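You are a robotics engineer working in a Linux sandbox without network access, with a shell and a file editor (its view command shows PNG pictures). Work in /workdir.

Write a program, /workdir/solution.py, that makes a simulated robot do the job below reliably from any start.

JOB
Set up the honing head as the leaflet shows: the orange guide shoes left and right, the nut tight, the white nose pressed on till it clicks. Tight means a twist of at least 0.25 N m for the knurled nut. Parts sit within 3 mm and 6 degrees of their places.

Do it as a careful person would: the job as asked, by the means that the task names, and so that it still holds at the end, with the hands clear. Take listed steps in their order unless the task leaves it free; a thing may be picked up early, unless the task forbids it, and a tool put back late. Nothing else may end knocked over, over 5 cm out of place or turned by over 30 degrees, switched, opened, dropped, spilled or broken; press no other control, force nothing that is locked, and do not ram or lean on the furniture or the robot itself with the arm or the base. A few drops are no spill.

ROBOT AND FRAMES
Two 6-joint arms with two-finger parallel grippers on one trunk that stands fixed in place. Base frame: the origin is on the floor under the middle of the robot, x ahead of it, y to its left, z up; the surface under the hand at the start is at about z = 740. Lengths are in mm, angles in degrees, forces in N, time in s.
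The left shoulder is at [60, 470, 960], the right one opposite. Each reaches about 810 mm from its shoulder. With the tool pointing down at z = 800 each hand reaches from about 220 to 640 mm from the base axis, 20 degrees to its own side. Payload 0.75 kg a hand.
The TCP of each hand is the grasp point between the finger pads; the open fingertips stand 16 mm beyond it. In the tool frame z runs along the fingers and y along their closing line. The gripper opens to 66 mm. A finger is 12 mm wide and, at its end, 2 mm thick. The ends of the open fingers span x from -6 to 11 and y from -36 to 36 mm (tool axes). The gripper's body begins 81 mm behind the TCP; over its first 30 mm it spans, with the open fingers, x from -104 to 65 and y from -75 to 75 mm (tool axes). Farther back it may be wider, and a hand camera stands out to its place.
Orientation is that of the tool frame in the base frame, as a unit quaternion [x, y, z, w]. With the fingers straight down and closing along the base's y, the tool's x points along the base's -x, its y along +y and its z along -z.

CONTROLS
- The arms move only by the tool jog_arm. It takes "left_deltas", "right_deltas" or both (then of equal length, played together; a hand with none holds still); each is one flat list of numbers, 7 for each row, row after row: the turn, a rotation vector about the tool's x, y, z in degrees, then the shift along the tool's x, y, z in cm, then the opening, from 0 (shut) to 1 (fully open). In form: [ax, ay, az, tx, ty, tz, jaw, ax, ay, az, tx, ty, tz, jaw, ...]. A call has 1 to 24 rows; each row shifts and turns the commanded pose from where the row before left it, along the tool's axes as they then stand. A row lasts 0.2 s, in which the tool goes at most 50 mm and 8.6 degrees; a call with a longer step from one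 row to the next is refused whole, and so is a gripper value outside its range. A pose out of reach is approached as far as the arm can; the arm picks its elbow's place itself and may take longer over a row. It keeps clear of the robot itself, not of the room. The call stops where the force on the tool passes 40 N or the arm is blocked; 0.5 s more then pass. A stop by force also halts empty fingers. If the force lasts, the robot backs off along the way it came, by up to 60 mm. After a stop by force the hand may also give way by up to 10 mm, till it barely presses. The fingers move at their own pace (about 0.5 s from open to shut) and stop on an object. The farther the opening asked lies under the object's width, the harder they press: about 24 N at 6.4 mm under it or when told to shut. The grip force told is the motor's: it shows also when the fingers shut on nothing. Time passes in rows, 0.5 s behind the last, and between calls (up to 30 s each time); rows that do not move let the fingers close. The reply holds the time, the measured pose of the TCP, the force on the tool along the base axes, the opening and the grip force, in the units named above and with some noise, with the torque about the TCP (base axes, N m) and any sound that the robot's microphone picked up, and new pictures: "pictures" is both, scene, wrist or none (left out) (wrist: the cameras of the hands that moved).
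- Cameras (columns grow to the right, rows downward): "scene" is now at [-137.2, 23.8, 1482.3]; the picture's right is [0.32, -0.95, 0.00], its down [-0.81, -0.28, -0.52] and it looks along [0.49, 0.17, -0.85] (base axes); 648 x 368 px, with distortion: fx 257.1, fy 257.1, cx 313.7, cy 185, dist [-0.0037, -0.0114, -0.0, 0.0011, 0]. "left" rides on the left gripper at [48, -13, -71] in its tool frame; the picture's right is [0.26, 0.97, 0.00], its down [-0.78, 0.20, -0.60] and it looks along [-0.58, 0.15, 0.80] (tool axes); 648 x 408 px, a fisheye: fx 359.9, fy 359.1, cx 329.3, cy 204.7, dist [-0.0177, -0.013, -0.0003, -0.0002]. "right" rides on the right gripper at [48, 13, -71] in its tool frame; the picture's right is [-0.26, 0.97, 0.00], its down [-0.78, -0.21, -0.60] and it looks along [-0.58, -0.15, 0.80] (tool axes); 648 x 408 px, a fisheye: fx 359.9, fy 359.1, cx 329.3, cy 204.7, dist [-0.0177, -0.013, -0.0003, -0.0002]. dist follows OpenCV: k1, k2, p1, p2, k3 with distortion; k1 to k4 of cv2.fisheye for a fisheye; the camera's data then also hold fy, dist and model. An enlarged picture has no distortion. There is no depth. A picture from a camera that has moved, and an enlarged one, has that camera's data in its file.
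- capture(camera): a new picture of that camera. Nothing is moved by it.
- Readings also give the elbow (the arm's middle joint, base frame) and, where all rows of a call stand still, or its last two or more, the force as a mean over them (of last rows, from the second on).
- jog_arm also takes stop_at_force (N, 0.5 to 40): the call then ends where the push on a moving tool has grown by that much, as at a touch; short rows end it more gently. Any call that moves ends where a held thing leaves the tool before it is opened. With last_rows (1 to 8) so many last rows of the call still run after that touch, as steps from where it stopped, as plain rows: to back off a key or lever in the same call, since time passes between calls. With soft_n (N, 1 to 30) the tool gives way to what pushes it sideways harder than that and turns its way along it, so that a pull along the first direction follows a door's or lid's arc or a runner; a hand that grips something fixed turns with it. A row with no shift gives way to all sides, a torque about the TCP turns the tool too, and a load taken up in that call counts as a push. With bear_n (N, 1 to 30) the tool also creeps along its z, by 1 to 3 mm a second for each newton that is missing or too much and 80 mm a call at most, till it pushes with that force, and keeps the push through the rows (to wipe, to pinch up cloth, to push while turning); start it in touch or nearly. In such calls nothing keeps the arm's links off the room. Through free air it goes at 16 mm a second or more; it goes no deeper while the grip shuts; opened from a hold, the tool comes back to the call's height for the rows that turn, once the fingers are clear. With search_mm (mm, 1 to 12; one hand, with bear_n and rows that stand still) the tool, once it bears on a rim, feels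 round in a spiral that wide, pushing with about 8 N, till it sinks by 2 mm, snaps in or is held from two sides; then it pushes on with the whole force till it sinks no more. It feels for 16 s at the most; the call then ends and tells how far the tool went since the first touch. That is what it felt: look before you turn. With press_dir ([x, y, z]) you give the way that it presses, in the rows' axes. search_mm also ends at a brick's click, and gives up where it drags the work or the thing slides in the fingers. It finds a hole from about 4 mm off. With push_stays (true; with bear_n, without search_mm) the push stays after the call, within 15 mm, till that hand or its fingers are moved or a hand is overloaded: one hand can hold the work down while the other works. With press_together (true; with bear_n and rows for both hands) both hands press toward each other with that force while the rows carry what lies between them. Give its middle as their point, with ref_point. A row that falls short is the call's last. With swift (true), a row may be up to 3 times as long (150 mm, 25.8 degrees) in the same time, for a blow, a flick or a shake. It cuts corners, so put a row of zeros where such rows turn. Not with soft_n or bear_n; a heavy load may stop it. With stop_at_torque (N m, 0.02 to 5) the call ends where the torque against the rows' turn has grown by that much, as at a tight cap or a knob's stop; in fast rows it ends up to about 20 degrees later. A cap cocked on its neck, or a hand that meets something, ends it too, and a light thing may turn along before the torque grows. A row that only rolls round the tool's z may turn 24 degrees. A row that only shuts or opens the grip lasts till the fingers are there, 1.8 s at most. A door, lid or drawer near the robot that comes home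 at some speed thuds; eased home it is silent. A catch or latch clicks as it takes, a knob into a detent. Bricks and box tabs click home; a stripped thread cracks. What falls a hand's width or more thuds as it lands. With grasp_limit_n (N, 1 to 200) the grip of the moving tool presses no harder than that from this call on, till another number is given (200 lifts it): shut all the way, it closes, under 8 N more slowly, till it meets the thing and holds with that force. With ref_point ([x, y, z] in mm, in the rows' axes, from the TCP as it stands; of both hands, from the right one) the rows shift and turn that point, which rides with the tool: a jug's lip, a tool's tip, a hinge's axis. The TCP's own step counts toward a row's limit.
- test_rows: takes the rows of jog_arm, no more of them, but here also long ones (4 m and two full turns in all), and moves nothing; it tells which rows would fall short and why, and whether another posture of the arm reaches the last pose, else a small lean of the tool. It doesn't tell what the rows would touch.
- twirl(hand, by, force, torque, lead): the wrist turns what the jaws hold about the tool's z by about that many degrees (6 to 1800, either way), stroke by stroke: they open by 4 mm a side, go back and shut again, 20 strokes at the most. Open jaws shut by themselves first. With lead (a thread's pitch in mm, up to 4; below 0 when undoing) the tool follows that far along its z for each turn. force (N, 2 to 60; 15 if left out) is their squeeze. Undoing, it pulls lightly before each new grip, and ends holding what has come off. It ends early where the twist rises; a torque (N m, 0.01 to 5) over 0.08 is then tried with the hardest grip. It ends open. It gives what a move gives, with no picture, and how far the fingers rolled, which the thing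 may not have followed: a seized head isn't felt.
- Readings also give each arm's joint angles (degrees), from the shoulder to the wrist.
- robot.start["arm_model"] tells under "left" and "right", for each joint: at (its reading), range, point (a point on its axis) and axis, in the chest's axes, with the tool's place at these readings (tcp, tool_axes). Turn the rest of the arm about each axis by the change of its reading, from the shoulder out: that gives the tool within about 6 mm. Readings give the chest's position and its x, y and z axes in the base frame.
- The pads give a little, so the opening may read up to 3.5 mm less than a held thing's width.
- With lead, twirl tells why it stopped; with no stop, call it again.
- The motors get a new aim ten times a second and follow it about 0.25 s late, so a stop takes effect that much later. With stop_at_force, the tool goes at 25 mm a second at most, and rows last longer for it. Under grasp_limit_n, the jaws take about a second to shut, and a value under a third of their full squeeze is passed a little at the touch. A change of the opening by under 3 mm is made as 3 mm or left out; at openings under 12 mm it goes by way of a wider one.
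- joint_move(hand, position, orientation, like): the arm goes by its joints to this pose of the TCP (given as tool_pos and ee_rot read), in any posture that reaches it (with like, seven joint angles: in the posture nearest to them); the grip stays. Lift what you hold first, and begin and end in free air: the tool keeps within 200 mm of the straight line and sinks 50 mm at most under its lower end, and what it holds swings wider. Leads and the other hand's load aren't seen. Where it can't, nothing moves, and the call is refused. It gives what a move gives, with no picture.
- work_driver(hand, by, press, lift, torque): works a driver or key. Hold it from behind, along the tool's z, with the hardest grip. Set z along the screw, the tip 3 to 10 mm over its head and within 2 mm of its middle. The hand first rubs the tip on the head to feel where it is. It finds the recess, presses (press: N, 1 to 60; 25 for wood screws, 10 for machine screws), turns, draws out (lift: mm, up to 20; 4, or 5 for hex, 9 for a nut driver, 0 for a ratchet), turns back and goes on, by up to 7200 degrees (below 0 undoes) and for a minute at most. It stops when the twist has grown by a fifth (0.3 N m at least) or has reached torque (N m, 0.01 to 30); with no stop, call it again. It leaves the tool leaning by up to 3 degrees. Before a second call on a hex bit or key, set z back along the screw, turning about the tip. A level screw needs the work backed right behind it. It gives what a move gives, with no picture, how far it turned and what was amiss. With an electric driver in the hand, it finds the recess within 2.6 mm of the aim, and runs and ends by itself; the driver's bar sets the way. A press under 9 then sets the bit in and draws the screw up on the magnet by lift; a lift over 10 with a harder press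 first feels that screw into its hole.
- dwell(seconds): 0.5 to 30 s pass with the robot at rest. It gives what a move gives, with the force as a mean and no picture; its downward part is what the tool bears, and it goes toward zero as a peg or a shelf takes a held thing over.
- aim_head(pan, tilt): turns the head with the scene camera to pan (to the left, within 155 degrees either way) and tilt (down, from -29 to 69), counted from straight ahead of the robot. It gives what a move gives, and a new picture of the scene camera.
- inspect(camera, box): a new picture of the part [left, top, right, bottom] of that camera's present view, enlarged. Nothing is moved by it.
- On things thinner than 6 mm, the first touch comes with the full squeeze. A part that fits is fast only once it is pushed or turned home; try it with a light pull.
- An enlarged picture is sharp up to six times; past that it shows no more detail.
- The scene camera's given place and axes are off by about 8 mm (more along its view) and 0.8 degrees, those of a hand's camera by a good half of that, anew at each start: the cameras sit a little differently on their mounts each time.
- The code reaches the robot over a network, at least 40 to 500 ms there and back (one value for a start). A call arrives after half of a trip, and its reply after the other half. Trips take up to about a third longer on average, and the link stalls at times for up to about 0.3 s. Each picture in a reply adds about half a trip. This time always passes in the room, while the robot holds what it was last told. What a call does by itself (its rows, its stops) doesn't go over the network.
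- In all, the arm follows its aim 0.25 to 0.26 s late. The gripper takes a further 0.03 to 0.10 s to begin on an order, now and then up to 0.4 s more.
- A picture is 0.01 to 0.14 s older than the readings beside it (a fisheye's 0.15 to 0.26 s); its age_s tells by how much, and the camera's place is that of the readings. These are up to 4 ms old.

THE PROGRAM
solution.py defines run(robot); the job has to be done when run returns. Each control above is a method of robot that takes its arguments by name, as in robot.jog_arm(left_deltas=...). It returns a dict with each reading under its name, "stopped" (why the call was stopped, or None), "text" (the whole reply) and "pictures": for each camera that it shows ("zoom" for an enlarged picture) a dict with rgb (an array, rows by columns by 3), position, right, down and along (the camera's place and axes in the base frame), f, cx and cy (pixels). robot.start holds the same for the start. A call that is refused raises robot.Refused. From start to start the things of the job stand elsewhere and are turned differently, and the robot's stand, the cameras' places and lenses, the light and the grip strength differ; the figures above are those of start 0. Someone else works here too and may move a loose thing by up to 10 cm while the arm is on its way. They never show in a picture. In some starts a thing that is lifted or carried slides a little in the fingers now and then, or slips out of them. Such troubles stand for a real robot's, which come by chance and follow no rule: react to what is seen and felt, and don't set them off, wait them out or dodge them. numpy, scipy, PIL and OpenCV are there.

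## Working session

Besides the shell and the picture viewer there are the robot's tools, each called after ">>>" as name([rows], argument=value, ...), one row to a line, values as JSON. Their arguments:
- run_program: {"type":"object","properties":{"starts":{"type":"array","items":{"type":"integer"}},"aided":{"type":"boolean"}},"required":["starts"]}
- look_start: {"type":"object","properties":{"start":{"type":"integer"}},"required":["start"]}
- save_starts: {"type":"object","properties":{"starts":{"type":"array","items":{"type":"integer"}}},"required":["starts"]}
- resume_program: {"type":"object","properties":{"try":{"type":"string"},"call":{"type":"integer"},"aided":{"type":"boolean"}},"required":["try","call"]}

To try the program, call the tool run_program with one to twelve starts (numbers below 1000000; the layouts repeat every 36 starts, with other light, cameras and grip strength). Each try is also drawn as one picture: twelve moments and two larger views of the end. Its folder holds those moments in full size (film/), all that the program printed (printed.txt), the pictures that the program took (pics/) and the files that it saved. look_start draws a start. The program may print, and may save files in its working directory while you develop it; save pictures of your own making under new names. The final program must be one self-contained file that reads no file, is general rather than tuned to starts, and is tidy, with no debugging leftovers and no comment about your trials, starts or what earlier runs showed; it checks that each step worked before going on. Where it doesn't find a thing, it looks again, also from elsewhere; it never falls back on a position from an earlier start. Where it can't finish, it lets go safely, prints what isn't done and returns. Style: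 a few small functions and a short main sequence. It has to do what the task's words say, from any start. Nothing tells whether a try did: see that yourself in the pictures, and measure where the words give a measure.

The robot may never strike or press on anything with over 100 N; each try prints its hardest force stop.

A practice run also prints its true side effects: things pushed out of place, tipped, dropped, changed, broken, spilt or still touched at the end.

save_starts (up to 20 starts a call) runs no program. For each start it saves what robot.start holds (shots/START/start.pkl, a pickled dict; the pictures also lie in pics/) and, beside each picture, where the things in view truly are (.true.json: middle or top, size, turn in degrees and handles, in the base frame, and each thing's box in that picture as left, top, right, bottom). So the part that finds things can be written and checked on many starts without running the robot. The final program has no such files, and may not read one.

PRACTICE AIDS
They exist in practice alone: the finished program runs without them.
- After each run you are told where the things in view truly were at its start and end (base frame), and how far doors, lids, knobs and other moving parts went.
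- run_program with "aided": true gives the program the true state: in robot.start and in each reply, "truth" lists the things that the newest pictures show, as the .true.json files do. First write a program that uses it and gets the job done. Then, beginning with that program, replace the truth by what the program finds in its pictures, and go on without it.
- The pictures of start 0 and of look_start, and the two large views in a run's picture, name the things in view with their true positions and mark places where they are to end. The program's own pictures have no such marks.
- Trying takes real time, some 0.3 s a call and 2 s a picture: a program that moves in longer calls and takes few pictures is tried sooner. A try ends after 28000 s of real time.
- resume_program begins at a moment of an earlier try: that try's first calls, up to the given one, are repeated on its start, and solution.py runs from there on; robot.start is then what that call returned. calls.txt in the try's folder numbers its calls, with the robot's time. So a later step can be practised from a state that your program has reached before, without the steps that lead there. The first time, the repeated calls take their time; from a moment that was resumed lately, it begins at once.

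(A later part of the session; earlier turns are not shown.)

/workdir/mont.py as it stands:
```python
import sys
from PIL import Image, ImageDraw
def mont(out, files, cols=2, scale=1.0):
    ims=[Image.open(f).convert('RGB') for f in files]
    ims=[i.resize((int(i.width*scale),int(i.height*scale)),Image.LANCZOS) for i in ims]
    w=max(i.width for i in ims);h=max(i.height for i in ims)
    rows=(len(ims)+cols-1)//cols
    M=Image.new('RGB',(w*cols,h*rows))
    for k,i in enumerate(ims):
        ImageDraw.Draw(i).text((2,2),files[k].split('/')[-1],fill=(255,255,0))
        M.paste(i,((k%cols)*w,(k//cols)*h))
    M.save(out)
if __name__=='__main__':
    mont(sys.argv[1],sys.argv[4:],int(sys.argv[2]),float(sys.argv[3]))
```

```bash
cd /workdir; for s in 0 5; do echo == $s; grep -B1 -E "^At the" runs/027_start$s/log.txt | grep -v "^--" | cut -c1-140 | head -24; done; grep -E "^(>|<|At|MOUNT)" runs/027_start5/log.txt | cut -c1-200 | head -60
```

```text
== 0
  L80 STONE s=0.86 r=4 d=[-1.22  0.38 -0.51] w=[ 0.03  1.03 -0.96] 0.2s
At the stone: the stone isn't where it was.
    r #444 STOPPED at [576.9 -90.7 821.8] F [-2.3, -2.8, 0.4] w 0.0 stopped in row 4 (right hand): the held thing left the tool; the command
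At the stone: stopped in row 4 (right hand): the held thing left the tool; the commanded pose is now the measured one.
<find #475 True [ 626.55 -102.38  743.16] lean 76 87s
At the stone: the hands can't get at the stone.
  L125 STONE s=0.42 r=8 d=[-1.62 -1.64  0.64] w=[10.69  2.63 -2.12] 0.2s
At the stone: the stone isn't where it was.
  L131 STONE s=0.30 r=8 d=[-5.06 -2.12  9.06] w=[ 2.67  2.88 -1.23] 0.2s
At the stone: the stone isn't where it was.
  L137 STONE s=0.81 r=8 d=[-2.26 -4.21  7.12] w=[10.92  5.73 -2.23] 0.2s
At the stone: the stone isn't where it was.
  L143 STONE s=0.43 r=8 d=[-2.63 -1.41  0.63] w=[10.96  0.87 -1.92] 0.2s
At the stone: the stone isn't where it was.
  L149 STONE s=0.30 r=8 d=[ 0.55  1.15 -0.95] w=[ 1.94 -1.4   2.54] 0.1s
At the stone: the stone isn't where it was.
  L155 STONE s=0.41 r=8 d=[-4.06 -1.12  3.01] w=[ 9.89  1.84 -3.07] 0.2s
At the stone: the stone isn't where it was.
== 5
<watch #163 [ 7.94  5.77 21.29] [-28.52   1.31] 3s
At the guide shoe: the left hand can't reach [551.  84. 921.].
<watch #274 [-11.37  -6.4  -21.72] [-4.57  0.19] 3s
At the guide shoe: the left hand can't reach [554.  69. 900.].
  L202 STONE s=0.84 r=6 d=[ 0.51 -0.81 -1.37] w=[-2.67  1.23  0.03] 0.2s
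At the guide shoe: the guide shoe isn't where it was.
  L204 STONE s=0.75 r=25 d=[-3.47 -1.49  2.86] w=[ 1.65  0.95 -0.55] 0.2s
At the guide shoe: the guide shoe isn't where it was.
  L208 STONE s=0.80 r=4 d=[ 0.87 -1.27 -0.11] w=[-0.65  0.59  0.08] 0.2s
At the guide shoe: the guide shoe isn't where it was.
  L210 STONE s=0.74 r=25 d=[-3.44 -1.51  3.05] w=[ 1.41  0.63 -0.61] 0.2s
At the guide shoe: the guide shoe isn't where it was.
  L212 STONE s=0.76 r=25 d=[-3.   -1.58  3.35] w=[ 2.96  2.11 -0.47] 0.3s
At the guide shoe: the guide shoe isn't where it was.
  L214 STONE s=0.82 r=25 d=[-2.29 -1.21  1.56] w=[2.45 1.09 0.15] 0.2s
At the guide shoe: the guide shoe isn't where it was.
<scan #12 [[370.0, 93.0], [531.0, 317.0], [404.0, 5.0], [545.0, -275.0]] 1s
MOUNT black ring 17
<scan #23 [[370.0, 93.0], [531.0, 317.0], [404.0, 5.0], [546.0, -275.0]] 1s
>pick #23 black ring left part [370.   93.1 745. ] lean 0 hand [370.   93.1 744.5] az -0 t 30 low g30 e20
<pick #38 w 58.1 F 32.1 held [-3.02  0.35  6.07] [0.08 0.1  0.03] 2s
>thread #38 black ring
<watch #45 [-1.86 -3.47 40.67] [-0.37  0.06] 1s
<watch #48 [ 0.05 -1.07  8.33] [ 0.04 -0.45] 1s
<watch #61 [-0.52 -0.02 -6.97] [ 0.07 -0.  ] 1s
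<thread #61  5s
<height_over_seat #82 black ring -1.0305985067788015 [-0.41  0.19 -1.03] lean 0.8 4s
MOUNT guide shoe 82
<scan #88 [[531.0, 317.0], [404.0, 5.0], [545.0, -275.0]] 1s
>pick #88 guide shoe right part [ 586.7 -332.   773.7] lean 0 hand [ 586.4 -332.   793. ] az 90 t 25 low g25 e20
<pick #112 w 17.9 F 31.9 held [ 0.52 -0.82 48.85] [ 1.7   0.92 -0.12] 1s
<free_place #112 [330. -20. 740.] lean 0 hand [330.2 -20.8 788.6] az 92 t 27 low 0s
<set_down #128 [331.37 -18.44 769.46] 1s
>pick #128 guide shoe left part [331.4 -18.4 769.5] lean 0 hand [325.6 -18.4 787.7] az 0 t 25 low g25 e20
<pick #144 w 10.9 F 32.1 held [-5.43  0.29 47.78] [-0.93 -0.17 -0.87] 1s
>thread #144 guide shoe
<watch #153 [ 1.24 -4.31 41.43] [1.05 0.32] 2s
<watch #156 [ 5.64  0.34 22.96] [-2.07 -0.97] 1s
<watch #158 [ 5.62  0.37 23.  ] [-1.95 -1.04] 2s
<watch #161 [ 6.02  1.28 22.26] [-19.31   3.28] 3s
<watch #163 [ 7.94  5.77 21.29] [-28.52   1.31] 3s
At the guide shoe: the left hand can't reach [551.  84. 921.].
<free_place #166 [330. -20. 740.] lean 0 hand [322.6 -19.5 785. ] az 156 t 4 up 0s
<set_down #186 [329.46 -19.79 769.46] 2s
>find #190 guide shoe [329.46 -19.79 769.46]
<scan #194 [[531.0, 317.0], [404.0, 5.0], [545.0, -275.0]] 1s
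<changes #194 [[620.0, -345.0], [327.0, -18.0]] 0s
<spot #197 S74 place [327. -18. 740.] sure 0.97 at [328. -18. 770.] lean 1 24s
<find #197 True [327.94 -17.96 769.81] lean 1 25s
>pick #197 guide shoe left part [327.9 -18.  769.8] lean 1 hand [322.  -18.2 788. ] az 1 t 25 low g25 e20
<pick #214 w 10.9 F 32.4 held [-5.76  0.37 50.23] [-0.11 -2.71 -0.32] 1s
>thread #214 guide shoe
<watch #223 [ 4.23 -1.65 41.71] [0.   0.14] 1s
<watch #226 [ 4.72 -0.88 22.9 ] [-0.89 -0.71] 1s
<watch #228 [ 4.74 -0.77 22.95] [-1.02 -0.62] 1s
<watch #231 [-33.78   5.49   5.85] [28.36 -0.84] 3s
<watch #233 [-56.32  14.24   1.46] [52.42 -1.47] 3s
<watch #236 [ 9.73  4.75 26.62] [-38.53  -0.31] 3s
<watch #243 [14.11 -7.53 29.06] [-45.59   1.55] 1s
<watch #246 [12.06 -5.82 22.2 ] [-4.92  0.84] 1s
<watch #248 [14.4  -6.07 23.89] [-6.66  0.5 ] 1s
<watch #251 [14.62 -5.87 23.45] [-1.61 -1.02] 1s
<watch #253 [14.72 -5.79 23.49] [-1.49 -1.25] 1s
<watch #256 [14.95 -5.23 24.22] [-8.47  0.47] 2s
<watch #258 [14.3 -4.9 25.1] [-14.25  -0.26] 2s
<watch #261 [-10.19 -13.07 -26.71] [-18.05   1.55] 3s
<watch #274 [-11.37  -6.4  -21.72] [-4.57  0.19] 3s
At the guide shoe: the left hand can't reach [554.  69. 900.].
<free_place #277 [330. -20. 740.] lean 0 hand [328.6 -12.1 770.6] az -12 t 6 low 0s
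<set_down #301 [331.47 -20.72 769.46] 2s
>find #305 guide shoe [331.47 -20.72 769.46]
<scan #309 [[531.0, 317.0], [404.0, 5.0], [545.0, -275.0]] 1s
<changes #309 [[620.0, -345.0], [321.0, -27.0]] 0s
<spot #312 S195 place [321. -27. 740.] sure 1.02 at [330. -19. 750.] lean 94 22s
<find #312 True [329.37 -19.15 750.42] lean 86 23s
>pick #312 guide shoe left part [329.4 -19.2 750.4] lean 86 hand [312.  -19.5 743. ] az 4 t 21 low g65 e20
```

```bash
cd /workdir; python3 mont.py v/m.png 4 0.7 runs/027_start5/L202a.jpg runs/027_start5/L204a.jpg runs/027_start0/L080a.jpg runs/027_start0/S12[0-4].jpg runs/027_start0/L125a.jpg runs/027_start0/L137a.jpg; ls runs/027_start0/S*.jpg; grep -E "^(>|<|At|MOUNT)" runs/027_start0/log.txt | cut -c1-200 | sed -n '38,90p'
```

```text
runs/027_start0/S082.jpg
runs/027_start0/S113.jpg
runs/027_start0/S115.jpg
runs/027_start0/S117.jpg
runs/027_start0/S119.jpg
runs/027_start0/S121.jpg
runs/027_start0/S123.jpg
runs/027_start0/S127.jpg
runs/027_start0/S129.jpg
runs/027_start0/S133.jpg
runs/027_start0/S135.jpg
runs/027_start0/S139.jpg
runs/027_start0/S141.jpg
runs/027_start0/S145.jpg
runs/027_start0/S147.jpg
runs/027_start0/S151.jpg
runs/027_start0/S153.jpg
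<thread #262  4s
<height_over_seat #275 guide shoe 0.9742694916005803 [-0.27  0.02  0.97] lean 0.9 3s
MOUNT stone 275
<scan #281 [[488.0, 288.0], [512.0, -114.0], [461.0, -197.0]] 1s
>pick #281 stone right part [ 583.7 -224.9  773.7] lean 0 hand [ 577.9 -224.9  792. ] az 0 t 25 low g25 e20
At the stone: the stone isn't where it was.
>find #296 stone [ 581.33 -224.51  777.06]
<scan #300 [[488.0, 288.0], [512.0, -114.0], [461.0, -197.0]] 1s
<changes #300 [] 0s
<spot #307 S82 place [ 581. -225.  740.] sure 1.01 at [ 584. -225.  777.] lean 2 23s
<find #307 True [ 583.58 -224.67  776.52] lean 2 25s
>pick #307 stone right part [ 583.6 -224.7  776.5] lean 2 hand [ 577.7 -223.9  794.8] az -5 t 25 low g25 e20
<pick #331 w 11.2 F 23.6 held [-6.3  -0.35 48.3 ] [0.89 0.92 0.14] 1s
<free_place #331 [380. -45. 740.] lean 0 hand [385.9 -48.  788. ] az 152 t 24 low 0s
<set_down #350 [380.22 -43.99 769.46] 1s
>pick #350 stone left part [380.2 -44.  769.5] lean 0 hand [380.5 -44.1 788.7] az -120 t 25 low g25 e15
<pick #372 w 18.2 F 23.6 held [ 0.13 -0.43 49.48] [ 0.81 -0.06 -0.55] 1s
>thread #372 stone
<watch #379 [ 4.01 -0.37 42.94] [-0.18 -0.16] 1s
<watch #382 [-3.28 -2.02  2.99] [ 1.2  -0.08] 1s
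<watch #395 [-0.42 -0.11 -5.72] [1.62 0.5 ] 1s
<thread #395  4s
<height_over_seat #419 stone 1.3668551665457471 [-0.27  1.02  1.37] lean 0.7 3s
MOUNT stone 419
<scan #425 [[488.0, 288.0], [511.0, -114.0], [461.0, -197.0]] 1s
>pick #425 stone right part [583.3 -89.9 773.7] lean 0 hand [577.5 -89.9 792. ] az 0 t 35 low g35 e17
At the stone: stopped in row 4 (right hand): the held thing left the tool; the commanded pose is now the measured one.
>find #449 stone [581.55 -90.45 802.88]
<scan #453 [[488.0, 288.0], [512.0, -114.0], [461.0, -197.0]] 1s
<changes #453 [[612.0, -104.0]] 0s
<spot #457 S113 place [ 612. -104.  740.] sure 0.59 at [ 627. -102.  743.] lean 76 21s
<spot #465 S115 place [582. -90. 740.] sure 0.53 at [ 574. -132.  789.] lean 53 21s
<spot #470 S117 place [ 612. -104.  740.] sure 0.55 at [663. -71. 746.] lean 83 21s
<spot #475 S119 place [582. -90. 740.] sure 0.58 at [ 610. -130.  786.] lean 43 22s
<find #475 True [ 626.55 -102.38  743.16] lean 76 87s
At the stone: the hands can't get at the stone.
>find #479 stone [ 626.55 -102.38  743.16]
<scan #483 [[488.0, 288.0], [512.0, -114.0], [461.0, -197.0]] 1s
<changes #483 [[611.0, -104.0]] 0s
<spot #487 S121 place [ 611. -104.  740.] sure 0.82 at [ 626. -108.  751.] lean 74 21s
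<spot #495 S123 place [ 611. -104.  740.] sure 0.70 at [ 627. -110.  756.] lean 55 23s
<find #495 True [ 625.68 -107.67  750.97] lean 74 45s
>pick #495 stone right part [ 625.7 -107.7  751. ] lean 74 hand [ 626.2 -108.   750.3] az -3 t 31 low g45 e-5
At the stone: the stone isn't where it was.
>find #504 stone [ 625.68 -107.67  750.97]
<scan #508 [[488.0, 288.0], [512.0, -114.0], [461.0, -197.0]] 1s
<changes #508 [[611.0, -104.0]] 0s
<spot #512 S127 place [ 611. -104.  740.] sure 0.76 at [ 624. -109.  752.] lean 70 23s
<spot #520 S129 place [ 611. -104.  740.] sure 0.69 at [ 628. -109.  758.] lean 55 22s
<find #520 True [ 624.38 -108.76  751.51] lean 70 46s
>pick #520 stone right part [ 624.4 -108.8  751.5] lean 70 hand [ 624.9 -109.   750.8] az 0 t 26 low g45 e-4
At the stone: the stone isn't where it was.
>find #529 stone [ 624.38 -108.76  751.51]
```

View /workdir/v/m.png

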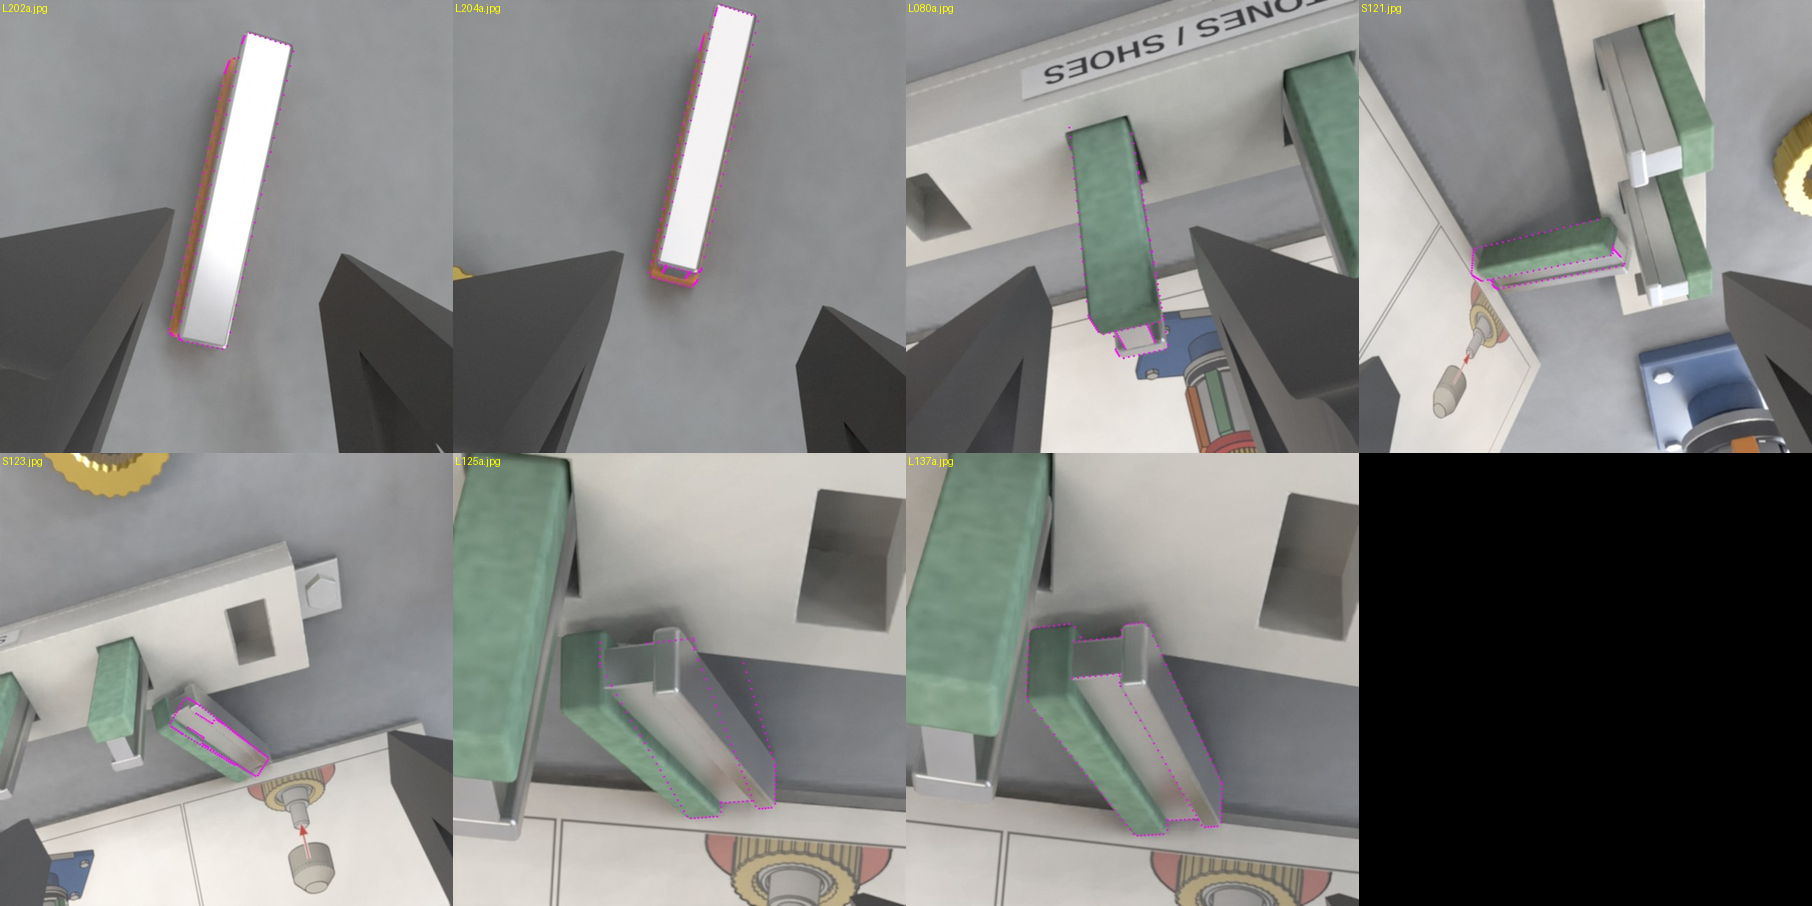

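```bash
cd /workdir && wc -l kin.py vis.py shapes.py arm.py part.py cell.py work.py dbg.py && cat mk.sh && cat kin.py vis.py
```

```text
   92 kin.py
  316 vis.py
  111 shapes.py
  297 arm.py
  166 part.py
  204 cell.py
  345 work.py
  142 dbg.py
 1673 total
#!/bin/bash
# ./mk.sh            -> final build;  ./mk.sh dbg.py [eN.py] -> dev build
cd /workdir; cat kin.py vis.py shapes.py arm.py part.py cell.py work.py "$@" > solution.py; cd v; python3 -c "import runpy;runpy.run_path(\"../solution.py\")"
from contextlib import suppress
from functools import cached_property, lru_cache
from itertools import combinations, product

import cv2
import numpy as np
from scipy.spatial import ConvexHull
from scipy.spatial.transform import Rotation


def rot(vector):
    return cv2.Rodrigues(np.array(vector, float))[0]


def rotvec(R):
    return Rotation.from_matrix(R).as_rotvec()


def ortho(M):
    u, _, v = np.linalg.svd(M)
    return u @ v


def pose(R, position):
    T = np.eye(4)
    T[:3, :3], T[:3, 3] = R, position
    return T


def inv(T):
    return pose(T[:3, :3].T, -T[:3, :3].T @ T[:3, 3])


def apply(T, points):
    return np.asarray(points, float) @ T[:3, :3].T + T[:3, 3]


def shift(x=0.0, y=0.0, z=0.0):
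    return pose(np.eye(3), [x, y, z])


def spin(degrees):
    return pose(rot([0, 0, np.radians(degrees)]), [0, 0, 0])


def pitch(degrees):
    return pose(rot([0, np.radians(degrees), 0]), [0, 0, 0])


def twist(x, about):
    """The motion that shifts by x[:3] and turns by x[3:] about a point."""
    R = rot(x[3:])
    return pose(R, about + x[:3] - R @ about)


def moved(T, x):
    return twist(x, T[:3, 3]) @ T


def gap(A, B):
    """The shift and turn that take pose A to pose B."""
    return np.r_[B[:3, 3] - A[:3, 3], rotvec(B[:3, :3] @ A[:3, :3].T)]


def polar(r, degrees):
    a = np.radians(degrees)
    return np.c_[r * np.cos(a), r * np.sin(a)]


def circle(r, z):
    return np.c_[polar(r, np.arange(0, 360, 15)), np.full(24, z)]


def heading(v):
    return np.degrees(np.arctan2(v[1], v[0]))


def lean(T):
    return np.degrees(np.arccos(np.clip(T[2, 2], -1, 1)))


def aim(azimuth, tilt, position=(0, 0, 0)):
    """A hand that points down, tilted toward the azimuth, and closes across it."""
    return shift(*position) @ spin(azimuth) @ pitch(180 - tilt)


def size(v):
    return np.linalg.norm(v)


def unit(v):
    return v / np.maximum(np.linalg.norm(v, axis=-1, keepdims=True), 1e-9)


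class Shape:
    """A thing's sharp edges, round outlines and convex solids, in its own frame."""

    def __init__(self, spacing=1.0):
        self.spacing = spacing
        self.points, self.tangents = np.zeros((0, 3)), np.zeros((0, 3))
        self.limbs, self.wires, self.solids = [], [], []

    def count(self, length):
        """How many points stand for a straight edge; long edges get fewer for their length."""
        return int(np.sqrt(8 * length) / self.spacing + 1.37)

    def line(self, *corners):
        corners = np.array(corners, float)
        for a, b in zip(corners, corners[1:]):
            length = np.linalg.norm(b - a)
            n = self.count(length)
            self.points = np.r_[self.points, a + np.outer((np.arange(n) + 0.5) / n, b - a)]
            self.tangents = np.r_[self.tangents, np.tile((b - a) / length, (n, 1))]

    def arc(self, r, z, start=0, end=360):
        n = max(2, int(np.radians(end - start) * r / self.spacing + 0.37))
        a = start + (np.arange(n) + 0.5) / n * (end - start)
        self.points = np.r_[self.points, np.c_[polar(r, a), np.full(n, z)]]
        self.tangents = np.r_[self.tangents, np.c_[polar(1, a + 90), np.zeros(n)]]

    def solid(self, corners):
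        faces = ConvexHull(corners).equations
        self.solids.append(faces[np.unique(faces.round(3), axis=0, return_index=True)[1]])

    def block(self, lower, upper, edges=True):
        """A convex solid between two outlines with matching corners."""
        self.solid(np.r_[lower, upper])
        if edges:
            self.line(*lower, lower[0])
            self.line(*upper, upper[0])
            for a, b in zip(lower, upper):
                self.line(a, b)

    def box(self, x0, x1, y0, y1, z0, z1, edges=True):
        self.block(*[[(x0, y0, z), (x1, y0, z), (x1, y1, z), (x0, y1, z)] for z in (z0, z1)], edges)

    def soft_box(self, x0, x1, y0, y1, z0, z1, r):
        """A box whose edges are rounded to the radius r."""
        corners = np.array(list(product((x0 + r, x1 - r), (y0 + r, y1 - r), (z0 + r, z1 - r))))
        for a, b in combinations(corners, 2):
            if (a != b).sum() == 1:
                outward = np.sign(a - corners.mean(0)) * (a == b)
                self.wires.append((np.linspace(a, b, self.count(size(b - a))), r, outward))
        ways = unit(np.array([way for way in product((-1, 0, 1), repeat=3) if 0 < np.abs(way).sum() < 3]))
        self.solids.append(np.c_[ways, -(corners @ ways.T).max(0) - 0.95 * r])

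    def round(self, r0, z0, r1, z1, rims=(0, 1)):
        """A cylinder or cone about z."""
        self.limbs.append((r0, z0, r1, z1))
        for k in rims:
            self.arc(*((r0, z0), (r1, z1))[k])
        self.solid(np.r_[circle(r0, z0), circle(r1, z1)])

    def ring(self, *profile):
        """A convex profile of (r, z), turned about z; its first side is the outer wall."""
        self.limbs.append((*profile[0], *profile[1]))
        inner = min(r for r, _ in profile)
        for r, z in profile:
            self.arc(r, z)
        for a in np.arange(0, 360, 20)[:, None] + [0, 10, 20]:
            self.solid(np.vstack([np.c_[polar(r * (1.012 if r < inner + 2 else 1), a), [z] * 3] for r, z in profile]))

    def edges(self, eye):
        """Points and directions of all edges, with the outlines as seen from eye."""
        points, tangents = [self.points], [self.tangents]
        for r0, z0, r1, z1 in self.limbs:
            r = r0 + (r1 - r0) * (eye[2] - z0) / (z1 - z0)
            c = r / max(np.hypot(*eye[:2]), 1e-6)
            n = self.count(z1 - z0)
            for side in (-1, 1) if abs(c) < 1 else ():
                u = polar(1, np.degrees(np.arctan2(eye[1], eye[0]) + side * np.arccos(c)))[0]
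                a, b = np.r_[r0 * u, z0], np.r_[r1 * u, z1]
                points.append(a + np.outer((np.arange(n) + 0.5) / n, b - a))
                tangents.append(np.tile((b - a) / np.linalg.norm(b - a), (n, 1)))
        for middle, radius, outward in self.wires:
            along = unit(np.gradient(middle, axis=0))
            across = unit(np.cross(along, middle - eye))
            for way in (across, -across):
                keep = (way * outward > -1e-3).all(1)
                points.append((middle + radius * way)[keep])
                tangents.append(along[keep])
        return np.vstack(points), np.vstack(tangents)

    @cached_property
    def cloud(self):
        return np.vstack([self.edges(np.array([500.0, 200, 500]))[0], *[wire[0] for wire in self.wires]])

    @cached_property
    def middle(self):
        return (self.cloud.min(0) + self.cloud.max(0)) / 2

    @cached_property
    def height(self):
        return self.cloud[:, 2].max()

    @cached_property
    def span(self):
        return np.ptp(self.cloud, axis=0).max()

    def lowest(self, T):
        return (self.cloud @ T[2, :3]).min() + T[2, 3]

    def distance(self, points):
        """About how far the nearest of some points is from this shape."""
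        return min([(points @ faces[:, :3].T + faces[:, 3]).max(1).min() for faces in self.solids] or [np.inf])

    def hides(self, eye, points, margin):
        """Which points lie behind this shape, grown by margin."""
        hidden = np.zeros(len(points), bool)
        for faces in self.solids:
            at_eye = faces[:, :3] @ eye + faces[:, 3] - margin
            rate = (points - eye) @ faces[:, :3].T
            t = -at_eye / np.where(np.abs(rate) < 1e-9, 1e-9, rate)
            enter = np.where(rate < -1e-9, t, 0).max(1)
            hidden |= enter < np.minimum(np.where(rate < -1e-9, 1, t).min(1), 1)
        return hidden


class Assembly(Shape):
    """Several shapes, each at its pose."""

    def __init__(self, members):
        super().__init__()
        self.members = members

    def edges(self, eye):
        seen = [(*shape.edges(apply(inv(T), eye)), T) for shape, T in self.members]
        return np.vstack([apply(T, p) for p, _, T in seen]), np.vstack([t @ T[:3, :3].T for _, t, T in seen])

    def hides(self, eye, points, margin):
        return np.any([shape.hides(apply(inv(T), eye), apply(inv(T), points), margin)
                       for shape, T in self.members], axis=0)


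def camera_pose(data):
    return pose(ortho(np.c_[data["right"], data["down"], data["along"]]), data["position"])


class Picture:
    """An enlarged picture; T is its camera's pose and cover what may hide things in it."""

    def __init__(self, data):
        self.rgb = np.asarray(data["rgb"])
        self.T = camera_pose(data)
        self.f, self.centre = data["f"], np.array([data["cx"], data["cy"]])
        self.tone = cv2.GaussianBlur(16 * np.sqrt(self.rgb.astype(np.float32) + 4), (0, 0), 0.9)
        self.cover, self.fields = [], {}

    def project(self, points):
        v = apply(inv(self.T), points)
        return self.centre + self.f * v[:, :2] / np.maximum(v[:, 2:], 1), v

    def ray(self, pixel):
        return self.T[:3, :3] @ np.r_[(pixel - self.centre) / self.f, 1]

    def inside(self, pixels, border=3):
        return ((pixels > border) & (pixels < np.array(self.rgb.shape[1::-1]) - 1 - border)).all(1)

    def normals(self, points, tangents):
        along = self.project(points + 0.1 * tangents)[0] - self.project(points)[0]
        length = np.linalg.norm(along, axis=1, keepdims=True)
        return along[:, ::-1] * [1, -1] / np.maximum(length, 1e-9)

    def shows(self, shape, T, points, others=()):
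        """Which points of a shape, given in its own frame, this picture can show."""
        eye, world = self.T[:3, 3], apply(T, points)
        keep = self.inside(self.project(world)[0]) & ~shape.hides(apply(inv(T), eye), points, -0.12)
        for other, at in [*self.cover, *others]:
            keep[keep] = ~other.hides(apply(inv(at), eye), apply(inv(at), world[keep]), 0.3)
        return keep

    def visible(self, shape, T, others=()):
        """The shape's edge points and their directions, as far as this picture can show them."""
        points, tangents = shape.edges(apply(inv(T), self.T[:3, 3]))
        keep = self.shows(shape, T, points, others)
        return points[keep], tangents[keep]

    def edge_field(self, scale):
        """Strength and doubled direction of the edges that show at a scale of so many pixels."""
        if scale not in self.fields:
            tone = cv2.GaussianBlur(self.tone, (0, 0), 0.4 * scale)
            gx, gy = (cv2.Sobel(tone, cv2.CV_32F, *d) * (scale / 8) for d in ((1, 0), (0, 1)))
            xx, xy, yy = (gx * gx).sum(2), (gx * gy).sum(2), (gy * gy).sum(2)
            field = np.dstack([xx - yy, 2 * xy]) / (xx + yy + 16)[..., None]
            self.fields[scale] = cv2.GaussianBlur(field, (0, 0), 0.8 * scale)
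        return self.fields[scale]

    @cached_property
    def background(self):
        return np.median(self.rgb[::4, ::4], axis=(0, 1))

    def colour(self, points):
        """The colour at some points, as a multiple of the table's."""
        pixels = self.project(points)[0]
        u, v = pixels[self.inside(pixels)].round().astype(int).T
        return (np.median(self.rgb[v, u], axis=0) + 4) / (self.background + 4) if len(u) else np.ones(3)

    def steps(self, pixels, normals, reach, count=5):
        """Offsets and strengths of the clearest steps of colour across each edge point."""
        offsets = np.arange(-reach - 1, reach + 2)
        profile = 0
        for side in (-2, 0, 2):
            at = (pixels + side * normals[:, ::-1] * [1, -1])[:, None] + offsets[:, None] * normals[:, None]
            profile = profile + cv2.remap(self.tone, at.astype(np.float32), None, cv2.INTER_LINEAR,
                                          borderMode=cv2.BORDER_REPLICATE)
        slope = np.linalg.norm(profile[:, 2:] - profile[:, :-2], axis=2) / 6
        a, b, c = slope[:, :-2], slope[:, 1:-1], slope[:, 2:]
        peak = np.where((b > a) & (b >= c), b, 0)
        where = offsets[2:-2] + np.clip(0.5 * (a - c) / np.minimum(a - 2 * b + c, -1e-6), -0.5, 0.5)
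        best = np.argsort(-peak, axis=1)[:, :count]
        peak = np.take_along_axis(peak, best, 1) ** 2
        return np.take_along_axis(where, best, 1), peak / (peak + 9)


def belief(sigma_mm, sigma_degrees, axes=np.eye(3)):
    """Information matrix of a pose that is known this well along and about the given axes."""
    sigma = np.r_[np.broadcast_to(sigma_mm, 3), np.radians(np.broadcast_to(sigma_degrees, 3))]
    B = np.kron(np.eye(2), axes)
    return B @ np.diag(sigma ** -2.0) @ B.T


def refine(pictures, shape, T, guess, about, information, others=(), widths=(8, 4, 2, 1)):
    """Pull the shape's edges onto those in the pictures; gives its pose and how well it fits."""
    local = apply(inv(guess), about)
    score = 0.0
    for width in widths:
        seen = []
        for picture in pictures:
            points, tangents = picture.visible(shape, T, others)
            if len(points) > 5:
                pixels = picture.project(apply(T, points))[0]
                normals = picture.normals(apply(T, points), tangents @ T[:3, :3].T)
                where, strength = picture.steps(pixels, normals, int(2.5 * width) + 4)
                seen.append((picture, points, normals, (pixels * normals).sum(1)[:, None] + where, strength))
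        if not seen:
            return T, 0.0
        for _ in range(6):
            centre = apply(T, local)
            H = information.copy()
            g = information @ np.r_[about - centre, rotvec(guess[:3, :3] @ T[:3, :3].T)]
            matches = []
            for picture, points, normals, where, strength in seen:
                world = apply(T, points)
                pixels, v = picture.project(world)
                miss = where - (pixels * normals).sum(1)[:, None]
                like = strength * np.exp(-0.5 * (miss / width) ** 2)
                share = like / (like.sum(1, keepdims=True) + 0.15)
                slope = np.c_[normals, -(normals * v[:, :2]).sum(1) / v[:, 2]] * picture.f / v[:, 2:]
                slope = slope @ picture.T[:3, :3].T
                J = np.c_[slope, np.cross(world - centre, slope)]
                weight = min(1, 100 / len(points)) / width ** 2
                H += weight * (J.T * share.sum(1)) @ J
                g += weight * J.T @ (share * miss).sum(1)
                matches.append((strength * np.exp(-0.5 * (miss / 1.5) ** 2)).max(1))
            T = twist(np.linalg.solve(H, g), centre) @ T
        score = np.concatenate(matches).mean()
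    return T, score


def candidates(picture, shape, T, axes, radius, others=(), count=2):
    """Poses, shifted by up to radius (mm) along two axes, at which the shape's edges match best, with their votes."""
    points, tangents = picture.visible(shape, T, others)
    if len(points) < 10:
        return []
    every = len(points) // 150 + 1
    world = apply(T, points[::every])
    normals = picture.normals(world, tangents[::every] @ T[:3, :3].T)
    pixel = picture.project(world)[1][:, 2].mean() / picture.f
    step = max(pixel, min(radius / 30, 2.0))
    n = int(radius / step)
    field = picture.edge_field(round(4 * step / pixel) / 4)
    P = np.c_[picture.f * np.eye(3, 2), [*picture.centre, 1]] @ inv(picture.T)[:3]
    votes = 0
    for point, (a, b) in zip(world - n * step * axes.sum(1), normals):
        H = np.c_[step * P[:, :3] @ axes, P @ [*point, 1]]
        seen = cv2.warpPerspective(field, H, (2 * n + 1,) * 2, flags=cv2.WARP_INVERSE_MAP)
        votes = votes + seen[..., 0] * float(a * a - b * b) + seen[..., 1] * float(2 * a * b)
    rows, columns = np.nonzero((votes == cv2.dilate(votes, np.ones((5, 5)))) & (votes > 0))
    best = np.argsort(-votes[rows, columns])[:count]
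    return [(shift(*axes @ (step * (np.array([column, row]) - n))) @ T, votes[row, column] / len(world))
            for row, column in zip(rows[best], columns[best])]


def best(fits):
    return max(fits, key=lambda fit: fit[1], default=(None, 0.0))


def locate(pictures, shape, guess, about, information, radius, others=(), turns=(0,), depths=(0,)):
    """The best fit of a shape that lies within radius of the guess, and its score."""
    starts = [(guess, 0)]
    for picture, turn, depth in product(pictures, turns, depths):
        sight = unit(about - picture.T[:3, 3])
        T = twist(np.r_[depth * sight, np.radians(turn) * sight], about) @ guess
        starts += candidates(picture, shape, T, picture.T[:3, :2], radius, others, 2 if len(depths) == 1 else 1)
    fits = [refine(pictures, shape, T, guess, about, information, others, (4, 2)) for T, _ in starts]
    fits.sort(key=lambda fit: -fit[1])
    return best(refine(pictures, shape, T, guess, about, information, others, (2.5, 1.5, 1)) for T, _ in fits[:3])


def fuse(fits, point):
    """The pose that agrees best with those seen from several cameras, each unsure of depth."""
    first, H, g = fits[0][1], np.zeros((6, 6)), np.zeros(6)
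    for picture, T in fits:
        sight = unit(apply(T, point) - picture.T[:3, 3])
        weight = belief([2, 0.35, 0.35], [0.7, 2, 2], np.linalg.svd(sight[:, None])[0])
        H += weight
        g += weight @ gap(first @ shift(*point), T @ shift(*point))
    return twist(np.linalg.solve(H, g), apply(first, point)) @ first
```

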